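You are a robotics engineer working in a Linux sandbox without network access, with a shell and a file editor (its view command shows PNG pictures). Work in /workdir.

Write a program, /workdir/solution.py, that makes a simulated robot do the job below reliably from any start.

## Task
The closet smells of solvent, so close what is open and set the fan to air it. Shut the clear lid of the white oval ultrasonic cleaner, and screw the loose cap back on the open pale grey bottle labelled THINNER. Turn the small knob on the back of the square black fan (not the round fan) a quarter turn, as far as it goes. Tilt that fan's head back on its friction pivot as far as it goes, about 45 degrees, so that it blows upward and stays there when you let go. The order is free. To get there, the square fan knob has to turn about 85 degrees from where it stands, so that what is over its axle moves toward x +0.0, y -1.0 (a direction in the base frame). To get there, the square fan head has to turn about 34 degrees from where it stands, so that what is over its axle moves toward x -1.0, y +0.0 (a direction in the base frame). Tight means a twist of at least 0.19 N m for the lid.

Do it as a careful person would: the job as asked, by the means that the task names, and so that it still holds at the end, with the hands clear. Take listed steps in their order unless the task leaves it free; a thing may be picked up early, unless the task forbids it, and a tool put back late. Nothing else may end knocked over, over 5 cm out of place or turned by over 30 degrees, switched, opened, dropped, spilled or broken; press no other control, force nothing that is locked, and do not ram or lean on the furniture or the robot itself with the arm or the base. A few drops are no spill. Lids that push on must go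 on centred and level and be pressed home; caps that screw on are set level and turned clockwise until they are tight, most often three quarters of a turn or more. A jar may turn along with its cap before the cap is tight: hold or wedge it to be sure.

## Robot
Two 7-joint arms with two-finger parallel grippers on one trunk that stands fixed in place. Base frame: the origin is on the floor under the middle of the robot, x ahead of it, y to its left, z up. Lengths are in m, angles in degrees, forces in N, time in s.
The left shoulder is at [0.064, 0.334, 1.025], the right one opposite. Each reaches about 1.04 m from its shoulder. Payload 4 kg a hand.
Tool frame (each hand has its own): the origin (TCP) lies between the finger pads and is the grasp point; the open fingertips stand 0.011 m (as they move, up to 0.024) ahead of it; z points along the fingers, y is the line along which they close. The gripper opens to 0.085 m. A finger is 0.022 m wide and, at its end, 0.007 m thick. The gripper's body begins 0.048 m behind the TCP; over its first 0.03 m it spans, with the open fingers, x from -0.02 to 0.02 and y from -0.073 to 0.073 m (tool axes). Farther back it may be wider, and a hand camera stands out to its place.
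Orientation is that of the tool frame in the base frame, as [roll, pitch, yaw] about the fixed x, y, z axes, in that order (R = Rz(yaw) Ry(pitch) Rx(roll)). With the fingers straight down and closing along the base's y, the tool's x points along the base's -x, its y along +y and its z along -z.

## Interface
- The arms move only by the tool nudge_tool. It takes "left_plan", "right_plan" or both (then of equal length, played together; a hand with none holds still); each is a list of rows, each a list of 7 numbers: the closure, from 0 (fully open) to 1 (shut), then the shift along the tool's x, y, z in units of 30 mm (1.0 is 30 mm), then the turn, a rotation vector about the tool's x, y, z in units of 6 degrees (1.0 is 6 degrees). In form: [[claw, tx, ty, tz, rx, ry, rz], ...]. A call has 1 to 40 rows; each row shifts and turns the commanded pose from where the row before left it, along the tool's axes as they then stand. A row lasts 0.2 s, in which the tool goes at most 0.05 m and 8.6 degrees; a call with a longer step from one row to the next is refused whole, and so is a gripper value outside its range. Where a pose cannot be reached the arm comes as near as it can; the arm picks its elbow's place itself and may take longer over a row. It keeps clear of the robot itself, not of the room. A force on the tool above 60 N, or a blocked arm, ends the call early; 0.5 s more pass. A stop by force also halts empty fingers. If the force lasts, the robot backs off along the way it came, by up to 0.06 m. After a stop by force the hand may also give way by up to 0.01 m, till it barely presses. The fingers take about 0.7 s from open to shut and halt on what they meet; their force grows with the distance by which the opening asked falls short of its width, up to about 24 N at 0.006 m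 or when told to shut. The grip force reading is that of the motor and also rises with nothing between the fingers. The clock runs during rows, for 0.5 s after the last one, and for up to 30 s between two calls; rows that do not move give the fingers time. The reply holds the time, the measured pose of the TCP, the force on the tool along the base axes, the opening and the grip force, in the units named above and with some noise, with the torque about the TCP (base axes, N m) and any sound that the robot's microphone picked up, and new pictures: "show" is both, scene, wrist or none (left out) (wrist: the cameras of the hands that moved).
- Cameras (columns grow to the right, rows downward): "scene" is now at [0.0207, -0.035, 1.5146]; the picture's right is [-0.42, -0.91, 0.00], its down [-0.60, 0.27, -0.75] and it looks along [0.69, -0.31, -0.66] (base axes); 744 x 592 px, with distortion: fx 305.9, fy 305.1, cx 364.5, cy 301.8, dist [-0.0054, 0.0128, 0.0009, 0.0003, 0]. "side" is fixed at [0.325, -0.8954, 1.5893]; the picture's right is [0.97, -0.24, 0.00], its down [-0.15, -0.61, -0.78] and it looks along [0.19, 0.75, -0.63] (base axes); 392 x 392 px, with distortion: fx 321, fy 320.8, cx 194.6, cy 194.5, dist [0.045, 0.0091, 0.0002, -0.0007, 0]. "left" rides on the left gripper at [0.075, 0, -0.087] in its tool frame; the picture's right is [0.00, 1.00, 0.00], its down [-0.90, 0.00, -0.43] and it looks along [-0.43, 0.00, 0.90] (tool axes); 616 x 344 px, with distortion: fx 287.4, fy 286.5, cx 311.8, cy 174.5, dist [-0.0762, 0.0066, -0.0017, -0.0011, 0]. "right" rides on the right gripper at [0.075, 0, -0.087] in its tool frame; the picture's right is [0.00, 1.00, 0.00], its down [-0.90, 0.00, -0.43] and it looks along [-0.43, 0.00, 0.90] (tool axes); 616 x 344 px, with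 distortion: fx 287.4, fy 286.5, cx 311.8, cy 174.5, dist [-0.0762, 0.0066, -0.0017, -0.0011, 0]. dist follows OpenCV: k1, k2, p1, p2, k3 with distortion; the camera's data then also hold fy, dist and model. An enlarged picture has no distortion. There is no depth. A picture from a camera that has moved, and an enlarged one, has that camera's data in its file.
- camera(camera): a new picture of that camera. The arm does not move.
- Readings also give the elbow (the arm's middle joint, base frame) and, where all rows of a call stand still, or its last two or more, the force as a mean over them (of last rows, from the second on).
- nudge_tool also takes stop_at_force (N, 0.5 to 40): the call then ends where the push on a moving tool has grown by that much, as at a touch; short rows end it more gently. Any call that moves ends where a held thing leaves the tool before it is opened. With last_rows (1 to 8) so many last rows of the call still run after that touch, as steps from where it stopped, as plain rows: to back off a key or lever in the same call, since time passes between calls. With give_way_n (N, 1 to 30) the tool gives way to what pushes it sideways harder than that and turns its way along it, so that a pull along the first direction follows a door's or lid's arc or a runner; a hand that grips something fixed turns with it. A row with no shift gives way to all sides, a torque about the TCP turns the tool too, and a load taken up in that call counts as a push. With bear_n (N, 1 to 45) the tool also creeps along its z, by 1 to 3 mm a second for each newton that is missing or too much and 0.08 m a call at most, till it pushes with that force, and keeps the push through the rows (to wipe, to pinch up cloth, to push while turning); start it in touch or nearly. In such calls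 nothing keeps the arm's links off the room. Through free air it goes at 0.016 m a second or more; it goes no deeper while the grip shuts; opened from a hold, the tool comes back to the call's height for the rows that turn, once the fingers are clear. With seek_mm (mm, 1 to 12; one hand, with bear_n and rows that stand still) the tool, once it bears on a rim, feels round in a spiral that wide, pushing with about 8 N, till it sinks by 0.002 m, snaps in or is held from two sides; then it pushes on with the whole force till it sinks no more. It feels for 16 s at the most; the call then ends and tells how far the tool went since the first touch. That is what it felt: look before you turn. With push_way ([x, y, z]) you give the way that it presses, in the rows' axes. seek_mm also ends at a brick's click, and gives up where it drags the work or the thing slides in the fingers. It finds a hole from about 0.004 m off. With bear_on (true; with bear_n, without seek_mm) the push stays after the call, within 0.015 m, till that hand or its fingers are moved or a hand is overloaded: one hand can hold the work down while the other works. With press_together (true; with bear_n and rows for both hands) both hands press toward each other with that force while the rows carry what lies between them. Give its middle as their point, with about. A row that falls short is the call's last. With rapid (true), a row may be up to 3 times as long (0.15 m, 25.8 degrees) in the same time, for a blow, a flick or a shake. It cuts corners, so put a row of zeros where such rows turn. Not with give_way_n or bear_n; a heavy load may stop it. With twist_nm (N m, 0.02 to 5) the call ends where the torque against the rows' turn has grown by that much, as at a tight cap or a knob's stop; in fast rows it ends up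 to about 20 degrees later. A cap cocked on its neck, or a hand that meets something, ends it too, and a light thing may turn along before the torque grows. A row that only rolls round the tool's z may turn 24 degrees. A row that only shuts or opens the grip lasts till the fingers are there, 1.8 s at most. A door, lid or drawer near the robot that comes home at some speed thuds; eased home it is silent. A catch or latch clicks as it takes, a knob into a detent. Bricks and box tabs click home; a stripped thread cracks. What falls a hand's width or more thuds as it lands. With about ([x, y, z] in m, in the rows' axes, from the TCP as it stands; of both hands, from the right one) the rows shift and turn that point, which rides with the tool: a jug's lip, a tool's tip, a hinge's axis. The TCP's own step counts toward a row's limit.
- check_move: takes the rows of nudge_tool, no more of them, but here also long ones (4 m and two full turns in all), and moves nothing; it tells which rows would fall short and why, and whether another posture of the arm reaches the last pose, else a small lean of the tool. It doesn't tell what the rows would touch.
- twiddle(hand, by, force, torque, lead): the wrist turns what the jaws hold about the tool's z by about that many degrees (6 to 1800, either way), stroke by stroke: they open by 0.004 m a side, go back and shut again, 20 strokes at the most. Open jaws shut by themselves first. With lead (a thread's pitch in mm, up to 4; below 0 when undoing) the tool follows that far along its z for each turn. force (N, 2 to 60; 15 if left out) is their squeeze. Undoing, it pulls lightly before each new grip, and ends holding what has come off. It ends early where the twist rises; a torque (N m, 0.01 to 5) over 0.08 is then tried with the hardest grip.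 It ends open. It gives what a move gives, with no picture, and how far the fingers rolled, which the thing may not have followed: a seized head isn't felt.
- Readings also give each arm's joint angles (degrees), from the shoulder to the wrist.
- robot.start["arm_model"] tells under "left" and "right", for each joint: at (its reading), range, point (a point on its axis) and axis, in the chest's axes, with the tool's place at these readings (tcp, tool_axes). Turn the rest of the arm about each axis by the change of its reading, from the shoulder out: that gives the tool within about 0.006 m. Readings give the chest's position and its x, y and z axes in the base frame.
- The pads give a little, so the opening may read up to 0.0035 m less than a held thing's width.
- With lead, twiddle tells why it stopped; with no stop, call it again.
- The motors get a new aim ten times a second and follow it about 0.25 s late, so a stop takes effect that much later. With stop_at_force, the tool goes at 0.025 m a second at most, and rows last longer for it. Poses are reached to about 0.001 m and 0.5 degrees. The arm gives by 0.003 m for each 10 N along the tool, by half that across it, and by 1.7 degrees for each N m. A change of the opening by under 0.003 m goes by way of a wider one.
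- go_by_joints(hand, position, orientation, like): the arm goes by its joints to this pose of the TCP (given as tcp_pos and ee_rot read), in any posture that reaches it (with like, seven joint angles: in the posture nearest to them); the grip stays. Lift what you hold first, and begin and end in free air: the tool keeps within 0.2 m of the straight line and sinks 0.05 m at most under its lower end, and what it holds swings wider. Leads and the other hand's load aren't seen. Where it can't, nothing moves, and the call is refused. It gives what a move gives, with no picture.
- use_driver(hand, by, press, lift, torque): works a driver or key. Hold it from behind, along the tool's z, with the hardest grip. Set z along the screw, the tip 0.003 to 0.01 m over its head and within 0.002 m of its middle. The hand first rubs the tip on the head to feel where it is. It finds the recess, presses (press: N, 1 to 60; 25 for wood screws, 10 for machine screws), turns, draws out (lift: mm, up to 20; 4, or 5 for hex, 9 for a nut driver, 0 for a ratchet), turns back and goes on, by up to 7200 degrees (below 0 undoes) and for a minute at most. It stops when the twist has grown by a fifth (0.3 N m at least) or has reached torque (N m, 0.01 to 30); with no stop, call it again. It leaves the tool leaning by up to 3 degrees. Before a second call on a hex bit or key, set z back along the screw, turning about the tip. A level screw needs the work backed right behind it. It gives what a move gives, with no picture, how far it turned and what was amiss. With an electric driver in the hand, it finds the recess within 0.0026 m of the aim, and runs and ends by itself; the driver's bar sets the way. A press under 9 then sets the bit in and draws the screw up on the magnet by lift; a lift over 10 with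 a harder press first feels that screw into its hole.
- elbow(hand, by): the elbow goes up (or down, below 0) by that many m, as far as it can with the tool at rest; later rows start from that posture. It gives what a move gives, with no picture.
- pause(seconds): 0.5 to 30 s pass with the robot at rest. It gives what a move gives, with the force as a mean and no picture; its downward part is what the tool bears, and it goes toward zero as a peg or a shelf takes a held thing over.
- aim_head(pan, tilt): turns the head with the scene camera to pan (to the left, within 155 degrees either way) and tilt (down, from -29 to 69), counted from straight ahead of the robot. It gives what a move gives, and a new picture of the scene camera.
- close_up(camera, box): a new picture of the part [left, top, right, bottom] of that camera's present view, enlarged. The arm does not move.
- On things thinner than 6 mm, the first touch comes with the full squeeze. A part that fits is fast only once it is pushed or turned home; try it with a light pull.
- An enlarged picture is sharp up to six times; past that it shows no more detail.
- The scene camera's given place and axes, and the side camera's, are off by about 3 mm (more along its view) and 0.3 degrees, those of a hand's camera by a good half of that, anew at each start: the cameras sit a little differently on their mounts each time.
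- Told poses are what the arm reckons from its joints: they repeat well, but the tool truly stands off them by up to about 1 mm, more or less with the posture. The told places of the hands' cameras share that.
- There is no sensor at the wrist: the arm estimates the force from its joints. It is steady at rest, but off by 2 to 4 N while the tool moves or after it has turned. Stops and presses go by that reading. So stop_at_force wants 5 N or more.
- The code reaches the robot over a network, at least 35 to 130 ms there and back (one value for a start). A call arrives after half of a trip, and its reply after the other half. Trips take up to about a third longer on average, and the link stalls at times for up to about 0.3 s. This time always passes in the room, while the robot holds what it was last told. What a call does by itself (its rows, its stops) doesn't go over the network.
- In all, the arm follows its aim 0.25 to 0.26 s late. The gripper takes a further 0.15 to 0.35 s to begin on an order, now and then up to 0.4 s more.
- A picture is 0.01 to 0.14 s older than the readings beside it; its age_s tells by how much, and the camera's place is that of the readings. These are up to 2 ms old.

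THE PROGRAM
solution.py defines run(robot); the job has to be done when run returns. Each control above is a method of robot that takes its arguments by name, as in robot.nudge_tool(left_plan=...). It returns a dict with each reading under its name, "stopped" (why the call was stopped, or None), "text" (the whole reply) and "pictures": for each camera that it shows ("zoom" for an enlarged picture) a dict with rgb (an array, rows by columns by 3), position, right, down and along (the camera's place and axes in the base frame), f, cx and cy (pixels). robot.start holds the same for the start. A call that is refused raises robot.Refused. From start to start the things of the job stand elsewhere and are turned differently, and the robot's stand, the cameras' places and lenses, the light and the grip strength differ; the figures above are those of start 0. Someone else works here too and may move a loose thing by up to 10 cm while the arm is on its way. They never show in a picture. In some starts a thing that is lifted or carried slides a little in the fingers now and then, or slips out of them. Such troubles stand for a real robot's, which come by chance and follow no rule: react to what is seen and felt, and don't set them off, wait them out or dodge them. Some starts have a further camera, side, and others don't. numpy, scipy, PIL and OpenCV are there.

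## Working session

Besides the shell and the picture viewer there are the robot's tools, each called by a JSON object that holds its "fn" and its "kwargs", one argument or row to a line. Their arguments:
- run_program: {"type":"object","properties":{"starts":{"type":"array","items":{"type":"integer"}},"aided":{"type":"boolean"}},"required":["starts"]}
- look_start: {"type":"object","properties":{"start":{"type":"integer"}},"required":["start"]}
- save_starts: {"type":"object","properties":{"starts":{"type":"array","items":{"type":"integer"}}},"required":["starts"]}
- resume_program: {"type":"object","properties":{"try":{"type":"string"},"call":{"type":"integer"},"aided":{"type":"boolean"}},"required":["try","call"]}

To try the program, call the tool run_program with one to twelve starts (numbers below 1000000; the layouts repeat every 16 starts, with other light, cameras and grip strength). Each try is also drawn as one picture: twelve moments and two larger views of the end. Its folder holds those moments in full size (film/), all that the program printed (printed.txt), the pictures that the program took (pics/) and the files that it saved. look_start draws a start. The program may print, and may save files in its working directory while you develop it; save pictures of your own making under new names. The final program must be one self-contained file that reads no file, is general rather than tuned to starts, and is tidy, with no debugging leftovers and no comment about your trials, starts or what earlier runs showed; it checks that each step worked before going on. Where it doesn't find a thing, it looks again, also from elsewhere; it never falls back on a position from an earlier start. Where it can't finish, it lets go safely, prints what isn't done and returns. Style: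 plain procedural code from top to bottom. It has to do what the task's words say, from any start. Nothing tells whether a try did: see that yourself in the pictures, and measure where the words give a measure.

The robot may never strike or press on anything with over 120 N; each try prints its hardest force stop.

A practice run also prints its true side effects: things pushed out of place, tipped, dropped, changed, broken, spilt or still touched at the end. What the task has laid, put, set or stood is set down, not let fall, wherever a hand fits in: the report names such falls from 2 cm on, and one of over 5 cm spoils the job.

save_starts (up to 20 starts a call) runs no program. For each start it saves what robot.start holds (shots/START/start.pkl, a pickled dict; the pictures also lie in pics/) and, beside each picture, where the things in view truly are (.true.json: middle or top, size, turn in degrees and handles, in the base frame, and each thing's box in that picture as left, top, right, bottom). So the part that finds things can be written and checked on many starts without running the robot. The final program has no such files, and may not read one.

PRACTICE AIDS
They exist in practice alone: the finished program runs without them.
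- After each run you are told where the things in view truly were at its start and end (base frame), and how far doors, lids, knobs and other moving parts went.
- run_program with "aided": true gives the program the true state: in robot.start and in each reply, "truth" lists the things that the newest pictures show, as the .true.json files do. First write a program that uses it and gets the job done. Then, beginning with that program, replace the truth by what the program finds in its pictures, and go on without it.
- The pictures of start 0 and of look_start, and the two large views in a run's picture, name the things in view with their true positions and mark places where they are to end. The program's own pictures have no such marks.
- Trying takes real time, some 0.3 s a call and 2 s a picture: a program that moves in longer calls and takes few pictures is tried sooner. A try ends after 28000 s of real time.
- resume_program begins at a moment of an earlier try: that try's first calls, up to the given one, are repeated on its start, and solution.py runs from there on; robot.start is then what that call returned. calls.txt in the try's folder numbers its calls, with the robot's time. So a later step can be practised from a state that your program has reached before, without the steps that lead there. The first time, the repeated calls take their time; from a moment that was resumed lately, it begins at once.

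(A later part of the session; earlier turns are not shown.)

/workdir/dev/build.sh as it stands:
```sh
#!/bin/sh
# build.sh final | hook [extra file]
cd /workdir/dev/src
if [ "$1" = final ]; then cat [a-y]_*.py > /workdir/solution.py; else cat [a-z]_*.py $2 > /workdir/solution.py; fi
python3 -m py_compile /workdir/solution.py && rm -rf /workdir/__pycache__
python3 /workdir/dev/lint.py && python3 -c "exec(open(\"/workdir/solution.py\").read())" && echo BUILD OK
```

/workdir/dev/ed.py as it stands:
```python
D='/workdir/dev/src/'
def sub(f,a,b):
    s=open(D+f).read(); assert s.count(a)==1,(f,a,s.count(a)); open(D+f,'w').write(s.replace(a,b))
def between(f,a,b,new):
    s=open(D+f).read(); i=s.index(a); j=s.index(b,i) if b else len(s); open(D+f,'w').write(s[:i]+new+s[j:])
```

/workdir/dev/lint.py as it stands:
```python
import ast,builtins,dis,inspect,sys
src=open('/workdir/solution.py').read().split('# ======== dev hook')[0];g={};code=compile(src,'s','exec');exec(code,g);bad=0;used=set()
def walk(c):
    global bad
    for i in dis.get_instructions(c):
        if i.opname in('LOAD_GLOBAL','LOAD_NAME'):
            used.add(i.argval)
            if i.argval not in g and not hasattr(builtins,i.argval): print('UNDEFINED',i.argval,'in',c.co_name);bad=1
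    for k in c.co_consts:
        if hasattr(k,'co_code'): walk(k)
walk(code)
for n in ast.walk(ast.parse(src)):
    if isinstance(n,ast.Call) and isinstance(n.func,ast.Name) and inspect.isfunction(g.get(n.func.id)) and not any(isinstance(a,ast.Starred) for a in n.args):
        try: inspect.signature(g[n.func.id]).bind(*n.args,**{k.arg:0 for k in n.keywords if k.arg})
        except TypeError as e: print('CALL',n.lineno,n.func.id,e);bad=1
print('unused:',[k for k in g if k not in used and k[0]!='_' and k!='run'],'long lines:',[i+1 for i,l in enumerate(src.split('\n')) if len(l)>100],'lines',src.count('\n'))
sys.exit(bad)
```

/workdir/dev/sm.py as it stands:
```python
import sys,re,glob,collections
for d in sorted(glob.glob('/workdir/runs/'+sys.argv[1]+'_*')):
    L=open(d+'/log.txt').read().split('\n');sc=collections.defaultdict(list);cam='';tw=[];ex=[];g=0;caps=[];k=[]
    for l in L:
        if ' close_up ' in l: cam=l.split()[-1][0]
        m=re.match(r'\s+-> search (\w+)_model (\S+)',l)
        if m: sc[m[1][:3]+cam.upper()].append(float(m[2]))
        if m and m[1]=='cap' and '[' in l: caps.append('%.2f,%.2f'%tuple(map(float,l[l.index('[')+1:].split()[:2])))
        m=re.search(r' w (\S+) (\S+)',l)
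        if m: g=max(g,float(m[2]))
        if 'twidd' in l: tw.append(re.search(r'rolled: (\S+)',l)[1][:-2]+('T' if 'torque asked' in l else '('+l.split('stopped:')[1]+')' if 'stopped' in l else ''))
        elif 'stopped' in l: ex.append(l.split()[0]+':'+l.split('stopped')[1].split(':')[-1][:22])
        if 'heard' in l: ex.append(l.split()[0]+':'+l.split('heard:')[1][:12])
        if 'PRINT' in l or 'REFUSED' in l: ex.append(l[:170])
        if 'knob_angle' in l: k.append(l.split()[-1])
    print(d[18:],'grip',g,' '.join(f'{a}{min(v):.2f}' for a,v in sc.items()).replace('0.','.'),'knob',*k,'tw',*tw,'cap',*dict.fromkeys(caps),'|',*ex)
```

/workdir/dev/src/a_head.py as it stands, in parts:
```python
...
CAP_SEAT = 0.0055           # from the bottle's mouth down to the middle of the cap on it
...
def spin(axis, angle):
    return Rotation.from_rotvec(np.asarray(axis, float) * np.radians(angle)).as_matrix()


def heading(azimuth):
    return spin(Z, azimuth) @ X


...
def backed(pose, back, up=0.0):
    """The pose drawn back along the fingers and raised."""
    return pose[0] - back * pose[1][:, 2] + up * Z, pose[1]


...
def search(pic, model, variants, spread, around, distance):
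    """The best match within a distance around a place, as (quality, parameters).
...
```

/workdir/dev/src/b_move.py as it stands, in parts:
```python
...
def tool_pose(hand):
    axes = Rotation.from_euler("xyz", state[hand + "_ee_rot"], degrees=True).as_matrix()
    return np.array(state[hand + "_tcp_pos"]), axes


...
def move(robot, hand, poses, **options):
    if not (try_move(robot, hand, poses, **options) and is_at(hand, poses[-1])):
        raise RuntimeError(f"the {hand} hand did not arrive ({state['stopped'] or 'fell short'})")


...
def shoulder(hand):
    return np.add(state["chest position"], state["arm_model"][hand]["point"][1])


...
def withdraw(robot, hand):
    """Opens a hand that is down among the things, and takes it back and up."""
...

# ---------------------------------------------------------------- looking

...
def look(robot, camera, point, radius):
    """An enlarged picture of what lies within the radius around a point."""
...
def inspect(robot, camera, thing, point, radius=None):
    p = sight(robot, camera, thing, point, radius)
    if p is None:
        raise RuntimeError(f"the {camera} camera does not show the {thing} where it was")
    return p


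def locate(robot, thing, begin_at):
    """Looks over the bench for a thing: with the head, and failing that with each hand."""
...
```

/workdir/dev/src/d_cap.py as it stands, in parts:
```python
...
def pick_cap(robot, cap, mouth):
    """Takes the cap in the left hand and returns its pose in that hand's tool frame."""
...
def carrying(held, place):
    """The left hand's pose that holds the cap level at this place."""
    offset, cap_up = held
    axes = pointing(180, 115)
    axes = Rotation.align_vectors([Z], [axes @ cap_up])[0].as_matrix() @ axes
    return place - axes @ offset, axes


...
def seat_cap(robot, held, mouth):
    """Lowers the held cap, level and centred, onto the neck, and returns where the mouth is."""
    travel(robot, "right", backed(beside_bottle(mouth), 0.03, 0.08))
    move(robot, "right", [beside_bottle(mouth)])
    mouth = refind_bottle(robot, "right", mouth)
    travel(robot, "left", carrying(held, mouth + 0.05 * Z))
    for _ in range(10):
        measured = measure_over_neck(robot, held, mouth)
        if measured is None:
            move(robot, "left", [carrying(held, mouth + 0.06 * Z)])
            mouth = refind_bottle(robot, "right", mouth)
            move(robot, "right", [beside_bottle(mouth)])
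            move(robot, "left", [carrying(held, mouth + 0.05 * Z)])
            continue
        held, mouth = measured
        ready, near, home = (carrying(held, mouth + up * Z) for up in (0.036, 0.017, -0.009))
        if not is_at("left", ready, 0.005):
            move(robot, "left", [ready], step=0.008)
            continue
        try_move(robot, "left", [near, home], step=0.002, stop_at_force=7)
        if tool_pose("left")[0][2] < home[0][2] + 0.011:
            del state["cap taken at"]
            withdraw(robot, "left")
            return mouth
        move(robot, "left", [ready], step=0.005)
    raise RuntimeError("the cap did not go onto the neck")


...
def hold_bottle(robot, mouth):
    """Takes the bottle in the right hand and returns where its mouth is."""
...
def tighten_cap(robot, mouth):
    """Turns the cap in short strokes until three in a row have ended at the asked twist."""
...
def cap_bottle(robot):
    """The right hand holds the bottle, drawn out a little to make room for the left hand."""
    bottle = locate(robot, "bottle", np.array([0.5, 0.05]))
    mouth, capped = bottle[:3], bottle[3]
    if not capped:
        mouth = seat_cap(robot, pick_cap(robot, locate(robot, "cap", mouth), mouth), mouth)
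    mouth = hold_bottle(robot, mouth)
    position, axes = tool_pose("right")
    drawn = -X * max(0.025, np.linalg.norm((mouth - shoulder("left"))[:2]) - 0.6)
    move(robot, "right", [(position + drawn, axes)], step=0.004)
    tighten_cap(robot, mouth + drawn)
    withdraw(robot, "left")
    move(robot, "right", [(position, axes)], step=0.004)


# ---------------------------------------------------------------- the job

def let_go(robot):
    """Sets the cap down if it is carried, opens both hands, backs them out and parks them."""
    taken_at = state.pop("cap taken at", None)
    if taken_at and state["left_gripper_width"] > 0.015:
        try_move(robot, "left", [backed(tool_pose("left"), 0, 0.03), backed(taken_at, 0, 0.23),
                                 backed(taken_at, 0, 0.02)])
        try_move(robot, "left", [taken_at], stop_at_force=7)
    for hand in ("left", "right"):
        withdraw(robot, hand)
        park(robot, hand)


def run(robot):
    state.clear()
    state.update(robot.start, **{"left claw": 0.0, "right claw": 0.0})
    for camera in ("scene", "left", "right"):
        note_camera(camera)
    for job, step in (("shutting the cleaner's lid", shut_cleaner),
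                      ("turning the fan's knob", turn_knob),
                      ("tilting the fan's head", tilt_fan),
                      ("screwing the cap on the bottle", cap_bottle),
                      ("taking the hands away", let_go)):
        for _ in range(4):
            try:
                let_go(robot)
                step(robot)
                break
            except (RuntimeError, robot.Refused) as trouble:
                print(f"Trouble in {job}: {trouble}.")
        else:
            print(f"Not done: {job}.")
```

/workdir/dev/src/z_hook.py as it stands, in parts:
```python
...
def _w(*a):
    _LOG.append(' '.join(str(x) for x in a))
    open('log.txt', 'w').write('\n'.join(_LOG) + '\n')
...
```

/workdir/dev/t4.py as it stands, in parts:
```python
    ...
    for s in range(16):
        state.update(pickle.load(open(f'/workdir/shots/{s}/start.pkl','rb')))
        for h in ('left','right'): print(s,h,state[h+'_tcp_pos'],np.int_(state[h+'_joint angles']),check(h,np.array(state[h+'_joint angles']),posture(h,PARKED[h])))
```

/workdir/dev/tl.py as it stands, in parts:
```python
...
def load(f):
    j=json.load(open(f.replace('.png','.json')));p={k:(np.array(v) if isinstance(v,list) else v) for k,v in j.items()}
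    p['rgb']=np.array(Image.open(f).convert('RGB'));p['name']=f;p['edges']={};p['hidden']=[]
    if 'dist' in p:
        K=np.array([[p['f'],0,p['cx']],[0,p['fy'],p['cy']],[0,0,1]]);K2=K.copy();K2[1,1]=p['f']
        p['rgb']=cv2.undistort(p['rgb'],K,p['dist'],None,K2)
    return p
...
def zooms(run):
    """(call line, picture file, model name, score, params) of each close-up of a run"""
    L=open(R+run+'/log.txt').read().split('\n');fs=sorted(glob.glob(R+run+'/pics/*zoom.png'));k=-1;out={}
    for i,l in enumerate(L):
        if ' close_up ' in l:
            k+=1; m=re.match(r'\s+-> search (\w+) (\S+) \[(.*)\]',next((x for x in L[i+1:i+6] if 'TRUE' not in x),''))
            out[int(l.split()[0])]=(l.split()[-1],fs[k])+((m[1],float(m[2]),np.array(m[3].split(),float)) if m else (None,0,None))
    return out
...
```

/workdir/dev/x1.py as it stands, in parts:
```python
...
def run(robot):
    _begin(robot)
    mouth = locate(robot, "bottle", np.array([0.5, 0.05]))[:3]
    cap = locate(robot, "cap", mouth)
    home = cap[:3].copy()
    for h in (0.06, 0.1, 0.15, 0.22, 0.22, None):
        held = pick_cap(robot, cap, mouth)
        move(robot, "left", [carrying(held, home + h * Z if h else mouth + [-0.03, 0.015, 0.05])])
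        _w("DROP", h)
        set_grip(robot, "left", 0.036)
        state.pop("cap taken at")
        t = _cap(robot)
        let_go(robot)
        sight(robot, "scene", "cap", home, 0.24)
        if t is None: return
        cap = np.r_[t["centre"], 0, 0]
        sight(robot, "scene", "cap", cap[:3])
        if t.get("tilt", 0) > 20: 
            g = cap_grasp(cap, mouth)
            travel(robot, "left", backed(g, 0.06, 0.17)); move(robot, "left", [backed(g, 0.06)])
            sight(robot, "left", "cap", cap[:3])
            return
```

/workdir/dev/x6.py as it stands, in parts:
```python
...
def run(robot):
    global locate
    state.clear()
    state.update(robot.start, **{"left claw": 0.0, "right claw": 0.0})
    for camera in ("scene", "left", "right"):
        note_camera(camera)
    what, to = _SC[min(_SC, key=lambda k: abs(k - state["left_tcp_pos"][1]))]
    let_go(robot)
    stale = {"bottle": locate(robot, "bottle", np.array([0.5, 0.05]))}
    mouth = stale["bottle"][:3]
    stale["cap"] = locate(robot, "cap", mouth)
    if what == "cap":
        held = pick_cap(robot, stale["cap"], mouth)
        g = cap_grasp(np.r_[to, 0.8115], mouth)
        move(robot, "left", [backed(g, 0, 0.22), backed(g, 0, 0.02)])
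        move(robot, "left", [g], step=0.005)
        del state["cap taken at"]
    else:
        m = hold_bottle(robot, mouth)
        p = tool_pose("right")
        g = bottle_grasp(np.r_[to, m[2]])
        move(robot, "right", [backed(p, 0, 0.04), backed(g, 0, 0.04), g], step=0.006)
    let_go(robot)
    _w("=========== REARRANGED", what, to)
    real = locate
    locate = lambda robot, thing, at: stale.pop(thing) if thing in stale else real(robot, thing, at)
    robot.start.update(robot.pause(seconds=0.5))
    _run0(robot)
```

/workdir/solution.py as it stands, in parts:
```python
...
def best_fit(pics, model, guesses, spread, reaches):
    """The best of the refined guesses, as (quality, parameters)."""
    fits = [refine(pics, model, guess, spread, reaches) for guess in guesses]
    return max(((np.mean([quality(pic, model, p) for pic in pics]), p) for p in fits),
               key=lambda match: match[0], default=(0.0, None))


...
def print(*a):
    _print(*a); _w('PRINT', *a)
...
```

```bash
cd /workdir/dev; cat > e1.py <<'EOF'
from ed import *
sub('d_cap.py','''    for _ in range(10):
        measured''','''    misses = 0
    for _ in range(12):
        measured''')
sub('d_cap.py','''        ready, near, home = (carrying(held, mouth + up * Z) for up in (0.036, 0.017, -0.009))''','''        aim = mouth + 0.0003 * misses * heading(100 * misses)
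        ready, near, home = (carrying(held, aim + up * Z) for up in (0.036, 0.017, -0.009))''')
sub('d_cap.py','''        move(robot, "left", [ready], step=0.005)
''','''        move(robot, "left", [ready], step=0.005)
        misses += 1
''')
sub('d_cap.py','''    """Lowers the held cap, level and centred, onto the neck, and returns where the mouth is."""''','''    """Lowers the held cap, level and centred, onto the neck, and returns where the mouth is.

    Each time that the cap catches on the rim, the aim moves on along a small spiral.
    """''')
sub('d_cap.py','''    move(robot, "right", [(position, axes)], step=0.004)
''','''    move(robot, "right", [(position, axes)], step=0.004)
    let_go(robot)
    if not inspect(robot, "scene", "bottle", mouth)[3]:
        raise RuntimeError("the cap is not on the bottle")
''')
s=open(D+'d_cap.py').read();i=s.index('def let_go');j=s.index('def run(');lg=s[i:j];open(D+'d_cap.py','w').write(s[:i]+s[j:])
sub('b_move.py','# ---------------------------------------------------------------- looking',lg+'# ---------------------------------------------------------------- looking')
EOF
python3 e1.py
python3 - <<'EOF'
import pickle
S={0:(dict(shut_cleaner=3,turn_knob=3,tilt_fan=2,seat_cap=2),10),1:(dict(shut_cleaner=4,turn_knob=2,tilt_fan=3,tighten_cap=4),17),8:(dict(shut_cleaner=5,pick_cap=3,hold_bottle=2),-14)}
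K={tuple(pickle.load(open(f'/workdir/shots/{s}/start.pkl','rb'))['left_tcp_pos']):v for s,v in S.items()}
open('/workdir/dev/x7.py','w').write('''
import inspect as _ins
_SC = %r
_run0 = run
_tm = try_move
_F = {}
def try_move(robot, hand, poses, **k):
    who = next((f.function for f in _ins.stack(0) if f.function in ("shut_cleaner", "turn_knob", "tilt_fan", "seat_cap", "tighten_cap", "pick_cap", "hold_bottle", "let_go")), None)
    if who in _F: _F[who] -= 1
    if _F.get(who) == 0 and who == "turn_knob": poses = poses[:len(poses) // 2 + 1]
    if who == "seat_cap" and k.get("stop_at_force") and _F.get("tilt"):
        T = spin(Y, _F.pop("tilt"))
        off = np.array([0.002, 0, 0.016]) - 0.007 * poses[0][1][2]
        poses = [(p + a @ off - T @ a @ off, T @ a) for p, a in poses]
        _tm(robot, hand, [backed(poses[0], 0, 0.01)], step=0.004)
        _w("TILTED")
    v = _tm(robot, hand, poses, **k)
    if _F.get(who) == 0: raise RuntimeError("INJECTED in " + who)
    return v
def run(robot):
    f, t = _SC[min(_SC, key=lambda k: np.linalg.norm(np.subtract(k, robot.start["left_tcp_pos"])))]
    _F.update(f, tilt=t)
    _run0(robot)
'''%K)
EOF
./build.sh hook ../x7.py
```

```text
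unused: [] long lines: [] lines 844
BUILD OK
```

{"fn": "run_program", "kwargs": {
  "starts": [0,1,8],
  "aided": true
}}

```text
start 0: the program ran to its end; ended at 537 s after 206 calls; force stops 0; side effects: none; picture: runs/026_start0/film.png
truly, at the start (base frame, m): ultrasonic cleaner lid middle [0.868, -0.237, 0.99], turned to 94.0 degrees (shut 0.0, open 100.0); thinner bottle middle [0.546, 0.059, 0.894], turned -95.0 degrees; square fan knob middle [0.487, -0.479, 0.936], turned to 0.0 degrees (shut 0.0, open 90.0); square fan head middle [0.522, -0.52, 0.895], turned to 8.0 degrees (shut -30.0, open 45.0); support raft middle [0.69, 0.04, 1.294], turned -90.0 degrees; tapered printer hood middle [0.706, 0.082, 1.104], turned -91.0 degrees; support raft middle [0.67, 0.125, 1.279], turned -90.0 degrees; parts tray middle [0.7, 0.094, 1.277], turned -91.0 degrees; wash jar lid middle [0.672, -0.103, 0.887], turned -90.0 degrees; tapered printer clean button middle [0.601, 0.053, 0.849], slid to -0.0 (shut 0.0, open 0.002); plastic scraper middle [0.48, -0.159, 0.808], turned -148.0 degrees; drill bit card middle [0.805, -0.09, 1.304], turned -90.0 degrees; lid middle [0.45, 0.11, 0.811], turned -90.0 degrees; tapered printer power button middle [0.603, 0.123, 0.849], slid to -0.0 (shut 0.0, open 0.002); tapered printer middle [0.706, 0.082, 1.015], turned -91.0 degrees; wash jar middle [0.672, -0.103, 0.846], turned -90.0 degrees
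truly, at the end (base frame, m): ultrasonic cleaner lid middle [0.798, -0.237, 0.919], turned to -0.0 degrees (shut 0.0, open 100.0); thinner bottle middle [0.543, 0.058, 0.894], turned -98.0 degrees; square fan knob middle [0.466, -0.473, 0.908], turned to 90.0 degrees (shut 0.0, open 90.0); square fan head middle [0.519, -0.514, 0.896], turned to 44.9 degrees (shut -30.0, open 45.0); square fan rotor middle [0.518, -0.514, 0.895], turned to 3336518.1 degrees (shut 0.0, open 360.0); lid middle [0.543, 0.058, 0.981], turned -2.0 degrees; printed turret middle [0.454, 0.293, 0.816], turned -90.0 degrees; printed collar middle [0.467, 0.32, 0.809], turned 110.0 degrees; printed collar middle [0.441, 0.27, 0.808], turned 160.0 degrees; printed collar middle [0.46, 0.257, 0.812], turned 60.0 degrees; printed collar middle [0.496, 0.307, 0.814], turned 10.0 degrees; printed turret middle [0.489, 0.268, 0.818], turned -40.0 degrees; parts dish middle [0.478, 0.285, 0.808], turned -90.0 degrees; support raft middle [0.67, 0.125, 1.279], turned -90.0 degrees; support raft middle [0.715, 0.452, 1.259], turned -86.0 degrees; wash basket middle [0.69, -0.79, 1.093], turned -100.0 degrees
truly, parts that move: ultrasonic cleaner lid turns from 0 (shut) to 100 (open) degrees: 94 at the start, -0 to 94 on the way, -0 at the end; square fan knob turns from 0 (shut) to 90 (open) degrees: 0 at the start, 0 to 90 on the way, 90 at the end; square fan head turns from -30 (shut) to 45 (open) degrees: 8 at the start, 1.9 to 45 on the way, 44.9 at the end; tapered printer clean button slides from 0 (shut) to 2 (open) mm: -0 at the start, -0 to -0 on the way, -0 at the end; tapered printer power button slides from 0 (shut) to 2 (open) mm: -0 at the start, -0 to -0 on the way, -0 at the end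; ultrasonic cleaner start button slides from 0 (shut) to 2 (open) mm: -0 at the start, -0 to -0 on the way, -0 at the end; air pump power button slides from 0 (shut) to 2 (open) mm: -0 at the start, -0 to -0 on the way, -0 at the end; airbrush trigger slides from 0 (shut) to 3 (open) mm: -0 at the start, -0 to -0 on the way, -0 at the end
Trouble in shutting the cleaner's lid: INJECTED in shut_cleaner.
Trouble in turning the fan's knob: INJECTED in turn_knob.
Trouble in tilting the fan's head: INJECTED in tilt_fan.
Trouble in screwing the cap on the bottle: INJECTED in seat_cap.

start 1: the program ran to its end; ended at 487 s after 179 calls; force stops 0; side effects: none; picture: runs/026_start1/film.png
truly, at the start (base frame, m): ultrasonic cleaner lid middle [0.868, -0.237, 0.99], turned to 94.0 degrees (shut 0.0, open 100.0); thinner bottle middle [0.522, 0.078, 0.894], turned -102.0 degrees; square fan knob middle [0.487, -0.479, 0.936], turned to 0.0 degrees (shut 0.0, open 90.0); square fan head middle [0.522, -0.52, 0.895], turned to 8.0 degrees (shut -30.0, open 45.0); tapered printer hood middle [0.706, 0.082, 1.104], turned -91.0 degrees; support raft middle [0.67, 0.125, 1.279], turned -90.0 degrees; parts tray middle [0.7, 0.094, 1.277], turned -91.0 degrees; tapered printer clean button middle [0.601, 0.053, 0.849], slid to -0.0 (shut 0.0, open 0.002); tapered printer print button middle [0.602, 0.088, 0.849], slid to -0.0 (shut 0.0, open 0.002); tapered printer power button middle [0.603, 0.123, 0.849], slid to -0.0 (shut 0.0, open 0.002); lid middle [0.45, 0.11, 0.811], turned -90.0 degrees; wash jar lid middle [0.672, -0.103, 0.887], turned -90.0 degrees; tapered printer middle [0.706, 0.082, 1.015], turned -91.0 degrees; nozzle case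 middle [0.5, 0.158, 0.808], turned -102.0 degrees; drill bit card middle [0.805, -0.09, 1.304], turned -90.0 degrees; printed paddle middle [0.568, 0.187, 0.808], turned -102.0 degrees
truly, at the end (base frame, m): ultrasonic cleaner lid middle [0.798, -0.237, 0.919], turned to -0.0 degrees (shut 0.0, open 100.0); thinner bottle middle [0.497, 0.079, 0.894], turned -101.0 degrees; square fan knob middle [0.459, -0.48, 0.908], turned to 90.0 degrees (shut 0.0, open 90.0); square fan head middle [0.515, -0.517, 0.896], turned to 44.9 degrees (shut -30.0, open 45.0); square fan rotor middle [0.513, -0.517, 0.895], turned to 2995418.9 degrees (shut 0.0, open 360.0); lid middle [0.497, 0.079, 0.981], turned 5.0 degrees; printed turret middle [0.454, 0.293, 0.816], turned -90.0 degrees; printed collar middle [0.467, 0.32, 0.809], turned 110.0 degrees; printed collar middle [0.441, 0.27, 0.808], turned 160.0 degrees; printed collar middle [0.496, 0.307, 0.814], turned 10.0 degrees; printed collar middle [0.46, 0.257, 0.812], turned 60.0 degrees; printed turret middle [0.489, 0.268, 0.818], turned -40.0 degrees; parts dish middle [0.478, 0.285, 0.808], turned -90.0 degrees; support raft middle [0.67, 0.125, 1.279], turned -90.0 degrees; support raft middle [0.715, 0.452, 1.259], turned -86.0 degrees; square fan middle [0.513, -0.517, 0.853], turned 94.0 degrees
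truly, parts that move: ultrasonic cleaner lid turns from 0 (shut) to 100 (open) degrees: 94 at the start, -0 to 94 on the way, -0 at the end; square fan knob turns from 0 (shut) to 90 (open) degrees: 0 at the start, 0 to 90 on the way, 90 at the end; square fan head turns from -30 (shut) to 45 (open) degrees: 8 at the start, 1.6 to 45 on the way, 44.9 at the end; tapered printer clean button slides from 0 (shut) to 2 (open) mm: -0 at the start, -0 to -0 on the way, -0 at the end; tapered printer print button slides from 0 (shut) to 2 (open) mm: -0 at the start, -0 to -0 on the way, -0 at the end; tapered printer power button slides from 0 (shut) to 2 (open) mm: -0 at the start, -0 to -0 on the way, -0 at the end; ultrasonic cleaner start button slides from 0 (shut) to 2 (open) mm: -0 at the start, -0 to -0 on the way, -0 at the end; air pump power button slides from 0 (shut) to 2 (open) mm: -0 at the start, -0 to -0 on the way, -0 at the end
Trouble in shutting the cleaner's lid: INJECTED in shut_cleaner.
Trouble in turning the fan's knob: INJECTED in turn_knob.
Trouble in tilting the fan's head: INJECTED in tilt_fan.
Trouble in screwing the cap on the bottle: INJECTED in tighten_cap.

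start 8: the program ran to its end; ended at 425 s after 170 calls; force stops 0; side effects: none; picture: runs/026_start8/film.png
truly, at the start (base frame, m): ultrasonic cleaner lid middle [0.818, -0.287, 0.99], turned to 94.0 degrees (shut 0.0, open 100.0); thinner bottle middle [0.465, 0.042, 0.894], turned 6.0 degrees; square fan knob middle [0.437, -0.529, 0.936], turned to 0.0 degrees (shut 0.0, open 90.0); square fan head middle [0.472, -0.57, 0.895], turned to 8.0 degrees (shut -30.0, open 45.0); tapered printer hood middle [0.656, 0.032, 1.104], turned -91.0 degrees; support raft middle [0.64, -0.01, 1.294], turned -90.0 degrees; support raft middle [0.62, 0.075, 1.279], turned -90.0 degrees; parts tray middle [0.65, 0.044, 1.277], turned -91.0 degrees; dust blower middle [0.484, -0.409, 0.832], turned -152.0 degrees; tapered printer clean button middle [0.551, 0.003, 0.849], slid to -0.0 (shut 0.0, open 0.002); lid middle [0.4, 0.06, 0.811], turned -90.0 degrees; parts lifter middle [0.404, -0.376, 0.808], turned -166.0 degrees; nozzle gauge middle [0.608, -0.412, 0.894], turned -62.0 degrees; tapered printer print button middle [0.552, 0.038, 0.849], slid to -0.0 (shut 0.0, open 0.002); square fan middle [0.47, -0.57, 0.853], turned 90.0 degrees; wash jar lid middle [0.622, -0.153, 0.887], turned -90.0 degrees
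truly, at the end (base frame, m): ultrasonic cleaner lid middle [0.748, -0.287, 0.919], turned to -0.0 degrees (shut 0.0, open 100.0); thinner bottle middle [0.464, 0.039, 0.894], turned 1.0 degrees; square fan knob middle [0.417, -0.529, 0.908], turned to 90.0 degrees (shut 0.0, open 90.0); square fan head middle [0.471, -0.568, 0.896], turned to 44.9 degrees (shut -30.0, open 45.0); square fan rotor middle [0.47, -0.568, 0.895], turned to 2718514.2 degrees (shut 0.0, open 360.0); support raft middle [0.665, 0.402, 1.259], turned -86.0 degrees; drying tray middle [0.675, 0.476, 1.235], turned -90.0 degrees; lid middle [0.464, 0.039, 0.981], turned -10.0 degrees; support raft middle [0.65, 0.515, 1.248], turned -86.0 degrees; wrapped screen middle [0.545, 0.465, 0.883], turned -89.0 degrees; printed collar middle [0.446, 0.257, 0.814], turned 10.0 degrees; printed collar middle [0.417, 0.27, 0.809], turned 110.0 degrees; printed turret middle [0.404, 0.243, 0.816], turned -90.0 degrees; wrapped steel tray middle [0.536, 0.47, 0.866], turned -90.0 degrees; printed turret middle [0.439, 0.218, 0.818], turned -40.0 degrees; support raft middle [0.62, 0.075, 1.279], turned -90.0 degrees
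truly, parts that move: ultrasonic cleaner lid turns from 0 (shut) to 100 (open) degrees: 94 at the start, -0 to 94 on the way, -0 at the end; square fan knob turns from 0 (shut) to 90 (open) degrees: 0 at the start, 0 to 90 on the way, 90 at the end; square fan head turns from -30 (shut) to 45 (open) degrees: 8 at the start, 2.5 to 45 on the way, 44.9 at the end; tapered printer clean button slides from 0 (shut) to 2 (open) mm: -0 at the start, -0 to -0 on the way, -0 at the end; tapered printer print button slides from 0 (shut) to 2 (open) mm: -0 at the start, -0 to -0 on the way, -0 at the end; ultrasonic cleaner start button slides from 0 (shut) to 2 (open) mm: -0 at the start, -0 to -0 on the way, -0 at the end; air pump power button slides from 0 (shut) to 2 (open) mm: -0 at the start, -0 to -0 on the way, -0 at the end; airbrush trigger slides from 0 (shut) to 3 (open) mm: -0 at the start, -0 to -0 on the way, -0 at the end
Trouble in shutting the cleaner's lid: INJECTED in shut_cleaner.
Trouble in screwing the cap on the bottle: INJECTED in pick_cap.
Trouble in screwing the cap on the bottle: INJECTED in hold_bottle.
```

```bash
cd /workdir/dev; python3 sm.py 026 | sed -E 's/PRINT Trouble in [^:]*://g'
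```

```text
start0 grip 24.1 cleS.67 cleR.75 fanS.92 fanR.90 botS.87 capS.77 capL.77 botL.60 botR.76 necL.74 necR.70 knob 1.1 57.9 90.9 tw 50 50 50 50 50 2T 2T 1T cap 0.45,0.11 0.52,0.06 |  INJECTED in shut_cleaner. 29: thud  INJECTED in turn_knob.  INJECTED in tilt_fan.  INJECTED in seat_cap. 158: the force on the tool 162: the force on the tool
start1 grip 41.1 cleS.64 cleR.84 fanS.84 fanR.96 botS.78 capS.87 capL.82 botL.81 botR.73 necL.64 necR.75 knob 1.0 1.0 89.5 tw 50 50 50 50 50 1T 2T 1T cap 0.44,0.11 0.45,0.11 0.50,0.08 0.47,0.08 |  INJECTED in shut_cleaner. 15: thud  INJECTED in turn_knob.  INJECTED in tilt_fan. 106: the force on the tool  INJECTED in tighten_cap.
start8 grip 24.1 cleS.70 cleR.79 fanS.97 fanR.95 botS.80 capS.80 capL.83 botL.76 botR.65 necL.75 necR.77 knob -2.2 94.0 tw 50 50 50 50 50 2T 2T 1T cap 0.40,0.06 0.44,0.04 |  INJECTED in shut_cleaner. 18: thud  INJECTED in pick_cap. 101: the force on the tool  INJECTED in hold_bottle. 127 go_by_joints REFUSED it found no way there; nothing moved
```

```bash
cd /workdir/dev; python3 - <<'EOF'
from tl import *
import os
for run in [os.path.basename(d) for d in sorted(glob.glob(R+'026_*')+glob.glob(R+'021_*'))]:
    z=zooms(run);cs=[c for c,v in z.items() if v[2]=='bottle_model' and v[0]=='scene'];o=[]
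    for c in dict.fromkeys((cs[1],cs[-1])):
        cam,f,m,s,p=z[c];pic=load(f)
        o.append((int(p[3]),[round(float(best_fit([pic],bottle_model,[np.r_[p[:3],k]],[.01,.01,.001,0],(4,3,2,2))[0]),2) for k in (0,1)]))
    print(run,o)
EOF
./build.sh final; sed -n '/^# -* the bottle/,$p' ../solution.py
```

```text
021_start110079 [(0, [0.87, 0.77])]
021_start11008 [(0, [0.95, 0.79])]
021_start22017 [(0, [0.83, 0.69])]
021_start33026 [(0, [0.86, 0.73])]
021_start44021 [(0, [0.86, 0.63])]
021_start55032 [(0, [0.8, 0.71])]
021_start66042 [(0, [0.86, 0.74])]
021_start77052 [(0, [0.76, 0.72])]
021_start88061 [(0, [0.92, 0.75])]
021_start99070 [(0, [0.92, 0.76])]
026_start0 [(0, [0.89, 0.69]), (1, [0.78, 0.88])]
026_start1 [(0, [0.84, 0.75]), (1, [0.82, 0.84])]
026_start8 [(0, [0.82, 0.72]), (1, [0.76, 0.87])]
unused: [] long lines: [] lines 842
BUILD OK
# ---------------------------------------------------------------- the bottle

def refind_bottle(robot, hand, mouth):
    """Where the bottle's mouth is now, as this hand's camera sees it, or else the head's."""
    for camera in (hand, "scene"):
        seen = sight(robot, camera, "bottle", mouth - 0.08 * Z, 0.24)
        if seen is not None:
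            return seen[:3]
    raise RuntimeError("the bottle is no longer to be seen")


def clearance(pose, mouth):
    """The least distance of the half-open left hand from the bottle."""
    sections = [(-0.011, 0.011, 0.035, 0.02), (-0.02, 0.02, 0.058, -0.04),
                (-0.06, 0.09, 0.045, -0.08), (-0.06, 0.09, 0.045, -0.13)]
    points = np.array([[x, y, z] for low, high, half, z in sections
                       for x in np.linspace(low, high, 6) for y in np.linspace(-half, half, 5)])
    points = points @ pose[1].T + pose[0] - mouth
    radius = np.interp(points[:, 2], [-0.06, -0.03], [0.028, 0.016])
    return np.min(np.hypot(points[:, 0], points[:, 1]) - radius)


def cap_grasp(cap, mouth):
    """A grip from above that leans toward the robot, or away from the bottle if that is near."""
    def grasp(azimuth):
        return backed((cap[:3] + 0.005 * Z, pointing(azimuth, 115)), 0.012)

    return grasp(max(range(90, 271, 10), key=lambda azimuth:
                     min(clearance(grasp(azimuth), mouth), 0.015) - 1e-5 * abs(azimuth - 180)))


def pick_cap(robot, cap, mouth):
    """Takes the cap in the left hand and returns its pose in that hand's tool frame."""
    if cap[0] > mouth[0] + 0.12:
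        raise RuntimeError("the cap lies too far behind the bottle to be reached safely")
    set_grip(robot, "left", 0.055)
    travel(robot, "left", backed(cap_grasp(cap, mouth), 0.06, 0.17))
    cap, mouth = inspect(robot, "left", "cap", cap[:3], 0.12), refind_bottle(robot, "left", mouth)
    grasp = cap_grasp(cap, mouth)
    move(robot, "left", [backed(grasp, 0.06, 0.17)])
    move(robot, "left", [backed(grasp, 0.06)], stop_at_force=15)
    cap = inspect(robot, "left", "cap", cap[:3], 0.04)
    grasp = cap_grasp(cap, mouth)
    move(robot, "left", [backed(grasp, 0.04), grasp], step=0.008, stop_at_force=12)
    if not 0.027 < set_grip(robot, "left", 0) < 0.035:
        raise RuntimeError("the fingers did not close on the cap")
    position, axes = state["cap taken at"] = tool_pose("left")
    move(robot, "left", [backed(grasp, 0.01), backed(grasp, 0.01, 0.22)], step=0.03)
    return (cap[:3] - position) @ axes, cap_axes(cap)[:, 2] @ axes


def carrying(held, place):
    """The left hand's pose that holds the cap level at this place."""
    offset, cap_up = held
    axes = pointing(180, 115)
    axes = Rotation.align_vectors([Z], [axes @ cap_up])[0].as_matrix() @ axes
    return place - axes @ offset, axes


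def measure_over_neck(robot, held, mouth):
    """The held cap and the mouth under it, seen from two sides by both hands' cameras."""
    position, axes = tool_pose("left")
    middle = position + axes @ held[0]
    tip = Rotation.align_vectors([axes @ held[1]], [Z])[0].as_rotvec(degrees=True)
    pad = np.array([[x, y, z] for x in (-0.0125, 0.0125) for y in (0.0145, 0.024)
                    for z in (-0.03, 0.0245)])
    pads = placed([pad, pad * [1, -1, 1]], axes, position)
    pics, mouths = [], []
    for hand in ("left", "right"):
        pic = look(robot, hand, (middle + mouth) / 2, 0.05)
        pic["hidden"] = [project(pic, p)[hull_of(project(pic, p))] for p in pads]
        score, seen = search(pic, neck_model, [(mouth[2],)], [0.005, 0.005, 0.0005], mouth, 0.02)
        if score < 0.35:
            return None
        pics.append(pic)
        mouths.append(seen)
    pics[1]["position"] = pics[1]["position"] + mouths[0] - mouths[1]
    guesses = [np.r_[middle + 0.005 * axes @ slide, tip[:2]] for slide in (0 * X, X, -X, Z, -Z)]
    score, cap = best_fit(pics, cap_model, guesses, [0.005, 0.005, 0.005, 10, 10],
                          (16, 12, 9, 7, 5, 3, 2, 2))
    if score < 0.35:
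        raise RuntimeError("the cap is not to be seen in the hand")
    return ((cap[:3] - position) @ axes, cap_axes(cap)[:, 2] @ axes), mouths[0]


def beside_bottle(mouth):
    return mouth - 0.13 * heading(85) + 0.035 * Z, pointing(85, 15)


def seat_cap(robot, held, mouth):
    """Lowers the held cap, level and centred, onto the neck, and returns where the mouth is.

    Each time that the cap catches on the rim, the aim moves on along a small spiral.
    """
    travel(robot, "right", backed(beside_bottle(mouth), 0.03, 0.08))
    move(robot, "right", [beside_bottle(mouth)])
    mouth = refind_bottle(robot, "right", mouth)
    travel(robot, "left", carrying(held, mouth + 0.05 * Z))
    misses = 0
    for _ in range(12):
        measured = measure_over_neck(robot, held, mouth)
        if measured is None:
            move(robot, "left", [carrying(held, mouth + 0.06 * Z)])
            mouth = refind_bottle(robot, "right", mouth)
            move(robot, "right", [beside_bottle(mouth)])
            move(robot, "left", [carrying(held, mouth + 0.05 * Z)])
            continue
        held, mouth = measured
        aim = mouth + 0.0003 * misses * heading(100 * misses)
        ready, near, home = (carrying(held, aim + up * Z) for up in (0.036, 0.017, -0.009))
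        if not is_at("left", ready, 0.005):
            move(robot, "left", [ready], step=0.008)
            continue
        try_move(robot, "left", [near, home], step=0.002, stop_at_force=7)
        if tool_pose("left")[0][2] < home[0][2] + 0.011:
            del state["cap taken at"]
            withdraw(robot, "left")
            return mouth
        move(robot, "left", [ready], step=0.005)
        misses += 1
    raise RuntimeError("the cap did not go onto the neck")


def bottle_grasp(mouth):
    """A grip on the bottle's body, as far round to the robot's side as the right arm can fold."""
    for azimuth in range(55, 100, 3):
        grasp = backed((mouth - 0.113 * Z, pointing(azimuth, 15)), 0.003)
        if np.linalg.norm(backed(grasp, WRIST + 0.05)[0] - shoulder("right")) > 0.31:
            break
    return grasp


def hold_bottle(robot, mouth):
    """Takes the bottle in the right hand and returns where its mouth is."""
    set_grip(robot, "right", 0.078)
    travel(robot, "right", backed(beside_bottle(mouth), 0.03, 0.08))
    mouth = refind_bottle(robot, "right", mouth)
    move(robot, "right", [backed(bottle_grasp(mouth), 0.085, 0.08)])
    mouth = refind_bottle(robot, "right", mouth)
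    grasp = bottle_grasp(mouth)
    move(robot, "right", [backed(grasp, 0.05), grasp], step=0.012)
    if not 0.05 < set_grip(robot, "right", 0) < 0.06:
        raise RuntimeError("the fingers did not close on the bottle")
    return mouth


def tighten_cap(robot, mouth):
    """Turns the cap in short strokes until three in a row have ended at the asked twist."""
    set_grip(robot, "left", 0.046)
    travel(robot, "left", (mouth + 0.1 * Z, pointing(180, 90)))
    move(robot, "left", [(mouth + 0.05 * Z, pointing(180, 90))])
    score, cap = search(look(robot, "left", mouth, 0.04), cap_model, [(mouth[2] - CAP_SEAT, 0, 0)],
                        [0.005, 0.005, 0.0002, 1, 1], mouth, 0.02)
    if score < 0.4:
        raise RuntimeError("the cap does not sit level on the neck")
    tight = 0
    for _ in range(24):
        move(robot, "left", [(cap[:3] + 0.014 * Z, pointing(218, 90))], step=0.01)
        act(robot, "twiddle", hand="left", by=50, torque=0.26, lead=4)
        tight = tight + 1 if "torque" in (state["stopped"] or "") else 0
        if tight == 3:
            return
    raise RuntimeError("the cap did not get tight")


def cap_bottle(robot):
    """The right hand holds the bottle, drawn out a little to make room for the left hand."""
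    bottle = locate(robot, "bottle", np.array([0.5, 0.05]))
    mouth, capped = bottle[:3], bottle[3]
    if not capped:
        mouth = seat_cap(robot, pick_cap(robot, locate(robot, "cap", mouth), mouth), mouth)
    mouth = hold_bottle(robot, mouth)
    position, axes = tool_pose("right")
    drawn = -X * max(0.025, np.linalg.norm((mouth - shoulder("left"))[:2]) - 0.6)
    move(robot, "right", [(position + drawn, axes)], step=0.004)
    tighten_cap(robot, mouth + drawn)
    withdraw(robot, "left")
    move(robot, "right", [(position, axes)], step=0.004)
    let_go(robot)
    if not inspect(robot, "scene", "bottle", mouth)[3]:
        raise RuntimeError("the cap is not on the bottle")


# ---------------------------------------------------------------- the job

def run(robot):
    state.clear()
    state.update(robot.start, **{"left claw": 0.0, "right claw": 0.0})
    for camera in ("scene", "left", "right"):
        note_camera(camera)
    for job, step in (("shutting the cleaner's lid", shut_cleaner),
                      ("turning the fan's knob", turn_knob),
                      ("tilting the fan's head", tilt_fan),
                      ("screwing the cap on the bottle", cap_bottle),
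                      ("taking the hands away", let_go)):
        for _ in range(4):
            try:
                let_go(robot)
                step(robot)
                break
            except (RuntimeError, robot.Refused) as trouble:
                print(f"Trouble in {job}: {trouble}.")
        else:
            print(f"Not done: {job}.")
```

```bash
cd /workdir/dev; cat > e1.py <<'EOF'
from ed import *
sub('d_cap.py','''def clearance(''','''def match_neck(pic, mouth):
    return search(pic, neck_model, [(mouth[2],)], [0.005, 0.005, 0.0005], mouth, 0.02)


def match_seated_cap(pic, mouth):
    level = (mouth[2] - CAP_SEAT, 0, 0)
    return search(pic, cap_model, [level], [0.005, 0.005, 0.0002, 1, 1], mouth, 0.02)


def is_capped(robot, mouth):
    """Whether the top of the bottle looks more like the cap than like the bare neck."""
    pic = look(robot, "scene", mouth, 0.04)
    return match_seated_cap(pic, mouth)[0] > match_neck(pic, mouth)[0]


def clearance(''')
sub('d_cap.py','''score, seen = search(pic, neck_model, [(mouth[2],)], [0.005, 0.005, 0.0005], mouth, 0.02)''','score, seen = match_neck(pic, mouth)')
sub('d_cap.py','''    score, cap = search(look(robot, "left", mouth, 0.04), cap_model, [(mouth[2] - CAP_SEAT, 0, 0)],
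                        [0.005, 0.005, 0.0002, 1, 1], mouth, 0.02)
''','''    score, cap = match_seated_cap(look(robot, "left", mouth, 0.04), mouth)
''')
between('d_cap.py','''    bottle = locate(robot, "bottle"''','''# ---------------------------------------------------------------- the job''','''    mouth = locate(robot, "bottle", np.array([0.5, 0.05]))[:3]
    if not is_capped(robot, mouth):
        held = pick_cap(robot, locate(robot, "cap", mouth), mouth)
        mouth = seat_cap(robot, held, mouth)
    mouth = hold_bottle(robot, mouth)
    position, axes = tool_pose("right")
    drawn = -X * max(0.025, np.linalg.norm((mouth - shoulder("left"))[:2]) - 0.6)
    move(robot, "right", [(position + drawn, axes)], step=0.004)
    try:
        tighten_cap(robot, mouth + drawn)
    finally:
        withdraw(robot, "left")
        move(robot, "right", [(position, axes)], step=0.004)
    let_go(robot)
    if not is_capped(robot, inspect(robot, "scene", "bottle", mouth)[:3]):
        raise RuntimeError("the cap is not on the bottle")


''')
EOF
python3 e1.py; ./build.sh hook; python3 - <<'EOF'
from tl import *
import os
for run in [os.path.basename(d) for d in sorted(glob.glob(R+'026_*')+glob.glob(R+'021_*')+glob.glob(R+'015_*'))]:
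    z=zooms(run);cs=[c for c,v in z.items() if v[2]=='bottle_model' and v[0]=='scene'];o=[]
    cz=[c for c,v in z.items() if v[2]=='cap_model' and v[0]=='scene'][1]
    for c in dict.fromkeys((cs[1],cs[-1])):
        cam,f,m,s,p=z[c];pic=load(f)
        n=best_fit([pic],neck_model,[p[:3]+d for d in .003*np.array([0*X,X,-X,Y,-Y])],[.005,.005,.0005],(4,3,2,2))[0]
        k=best_fit([pic],cap_model,[np.r_[p[:3]+d-CAP_SEAT*Z,0,0] for d in .003*np.array([0*X,X,-X,Y,-Y])],[.005,.005,.0002,1,1],(4,3,2,2))[0]
        o.append('%d f%.0f neck %.2f cap %.2f'%(p[3],pic['f'],n,k))
    print(run,o)
z=zooms('020_start0')
for c in (4,7,17):
    if c in z: pic=load(z[c][1]);m=np.array([.5457,.0618,.9875]);print(pic['f'],match_neck(pic,m)[0],match_seated_cap(pic,m)[0])
EOF
```

```text
unused: [] long lines: [] lines 860
BUILD OK
015_start1003 ['0 f1009 neck 0.71 cap 0.34']
015_start2019 ['0 f1106 neck 0.57 cap 0.42']
015_start30004 ['0 f1080 neck 0.85 cap 0.35']
015_start4006 ['0 f1061 neck 0.64 cap 0.30']
015_start50009 ['0 f1068 neck 0.85 cap 0.36']
015_start6007 ['0 f1099 neck 0.82 cap 0.35']
021_start110079 ['0 f1062 neck 0.65 cap 0.38']
021_start11008 ['0 f1086 neck 0.88 cap 0.33']
021_start22017 ['0 f1067 neck 0.77 cap 0.32']
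021_start33026 ['0 f1081 neck 0.60 cap 0.43']
021_start44021 ['0 f1087 neck 0.72 cap 0.35']
021_start55032 ['0 f1001 neck 0.55 cap 0.25']
021_start66042 ['0 f1108 neck 0.62 cap 0.22']
021_start77052 ['0 f1067 neck 0.60 cap 0.42']
021_start88061 ['0 f1081 neck 0.78 cap 0.38']
021_start99070 ['0 f1052 neck 0.83 cap 0.34']
026_start0 ['0 f1083 neck 0.73 cap 0.37', '1 f1076 neck 0.43 cap 0.78']
026_start1 ['0 f1053 neck 0.68 cap 0.29', '1 f1038 neck 0.39 cap 0.75']
026_start8 ['0 f995 neck 0.84 cap 0.27', '1 f995 neck 0.46 cap 0.91']
1816.3 0.6990966659525868 0.347855724410148
1817.8 0.6567736121971837 0.3963255152769341
1817.8 0.661879174513314 0.38808033149301885
```

```bash
cd /workdir/dev; ./build.sh final; cp ../solution.py final_v1.py; grep -niE "trial|start [0-9]|debug|earlier|open\(" ../solution.py; python3 -c "print([(s,s%16) for s in (200003,210004,220006,230007,240009,250011,260005,270008,280010,290012,300000,310015)])"
```

```text
unused: [] long lines: [] lines 858
BUILD OK
[(200003, 3), (210004, 4), (220006, 6), (230007, 7), (240009, 9), (250011, 11), (260005, 5), (270008, 8), (280010, 10), (290012, 12), (300000, 0), (310015, 15)]
```

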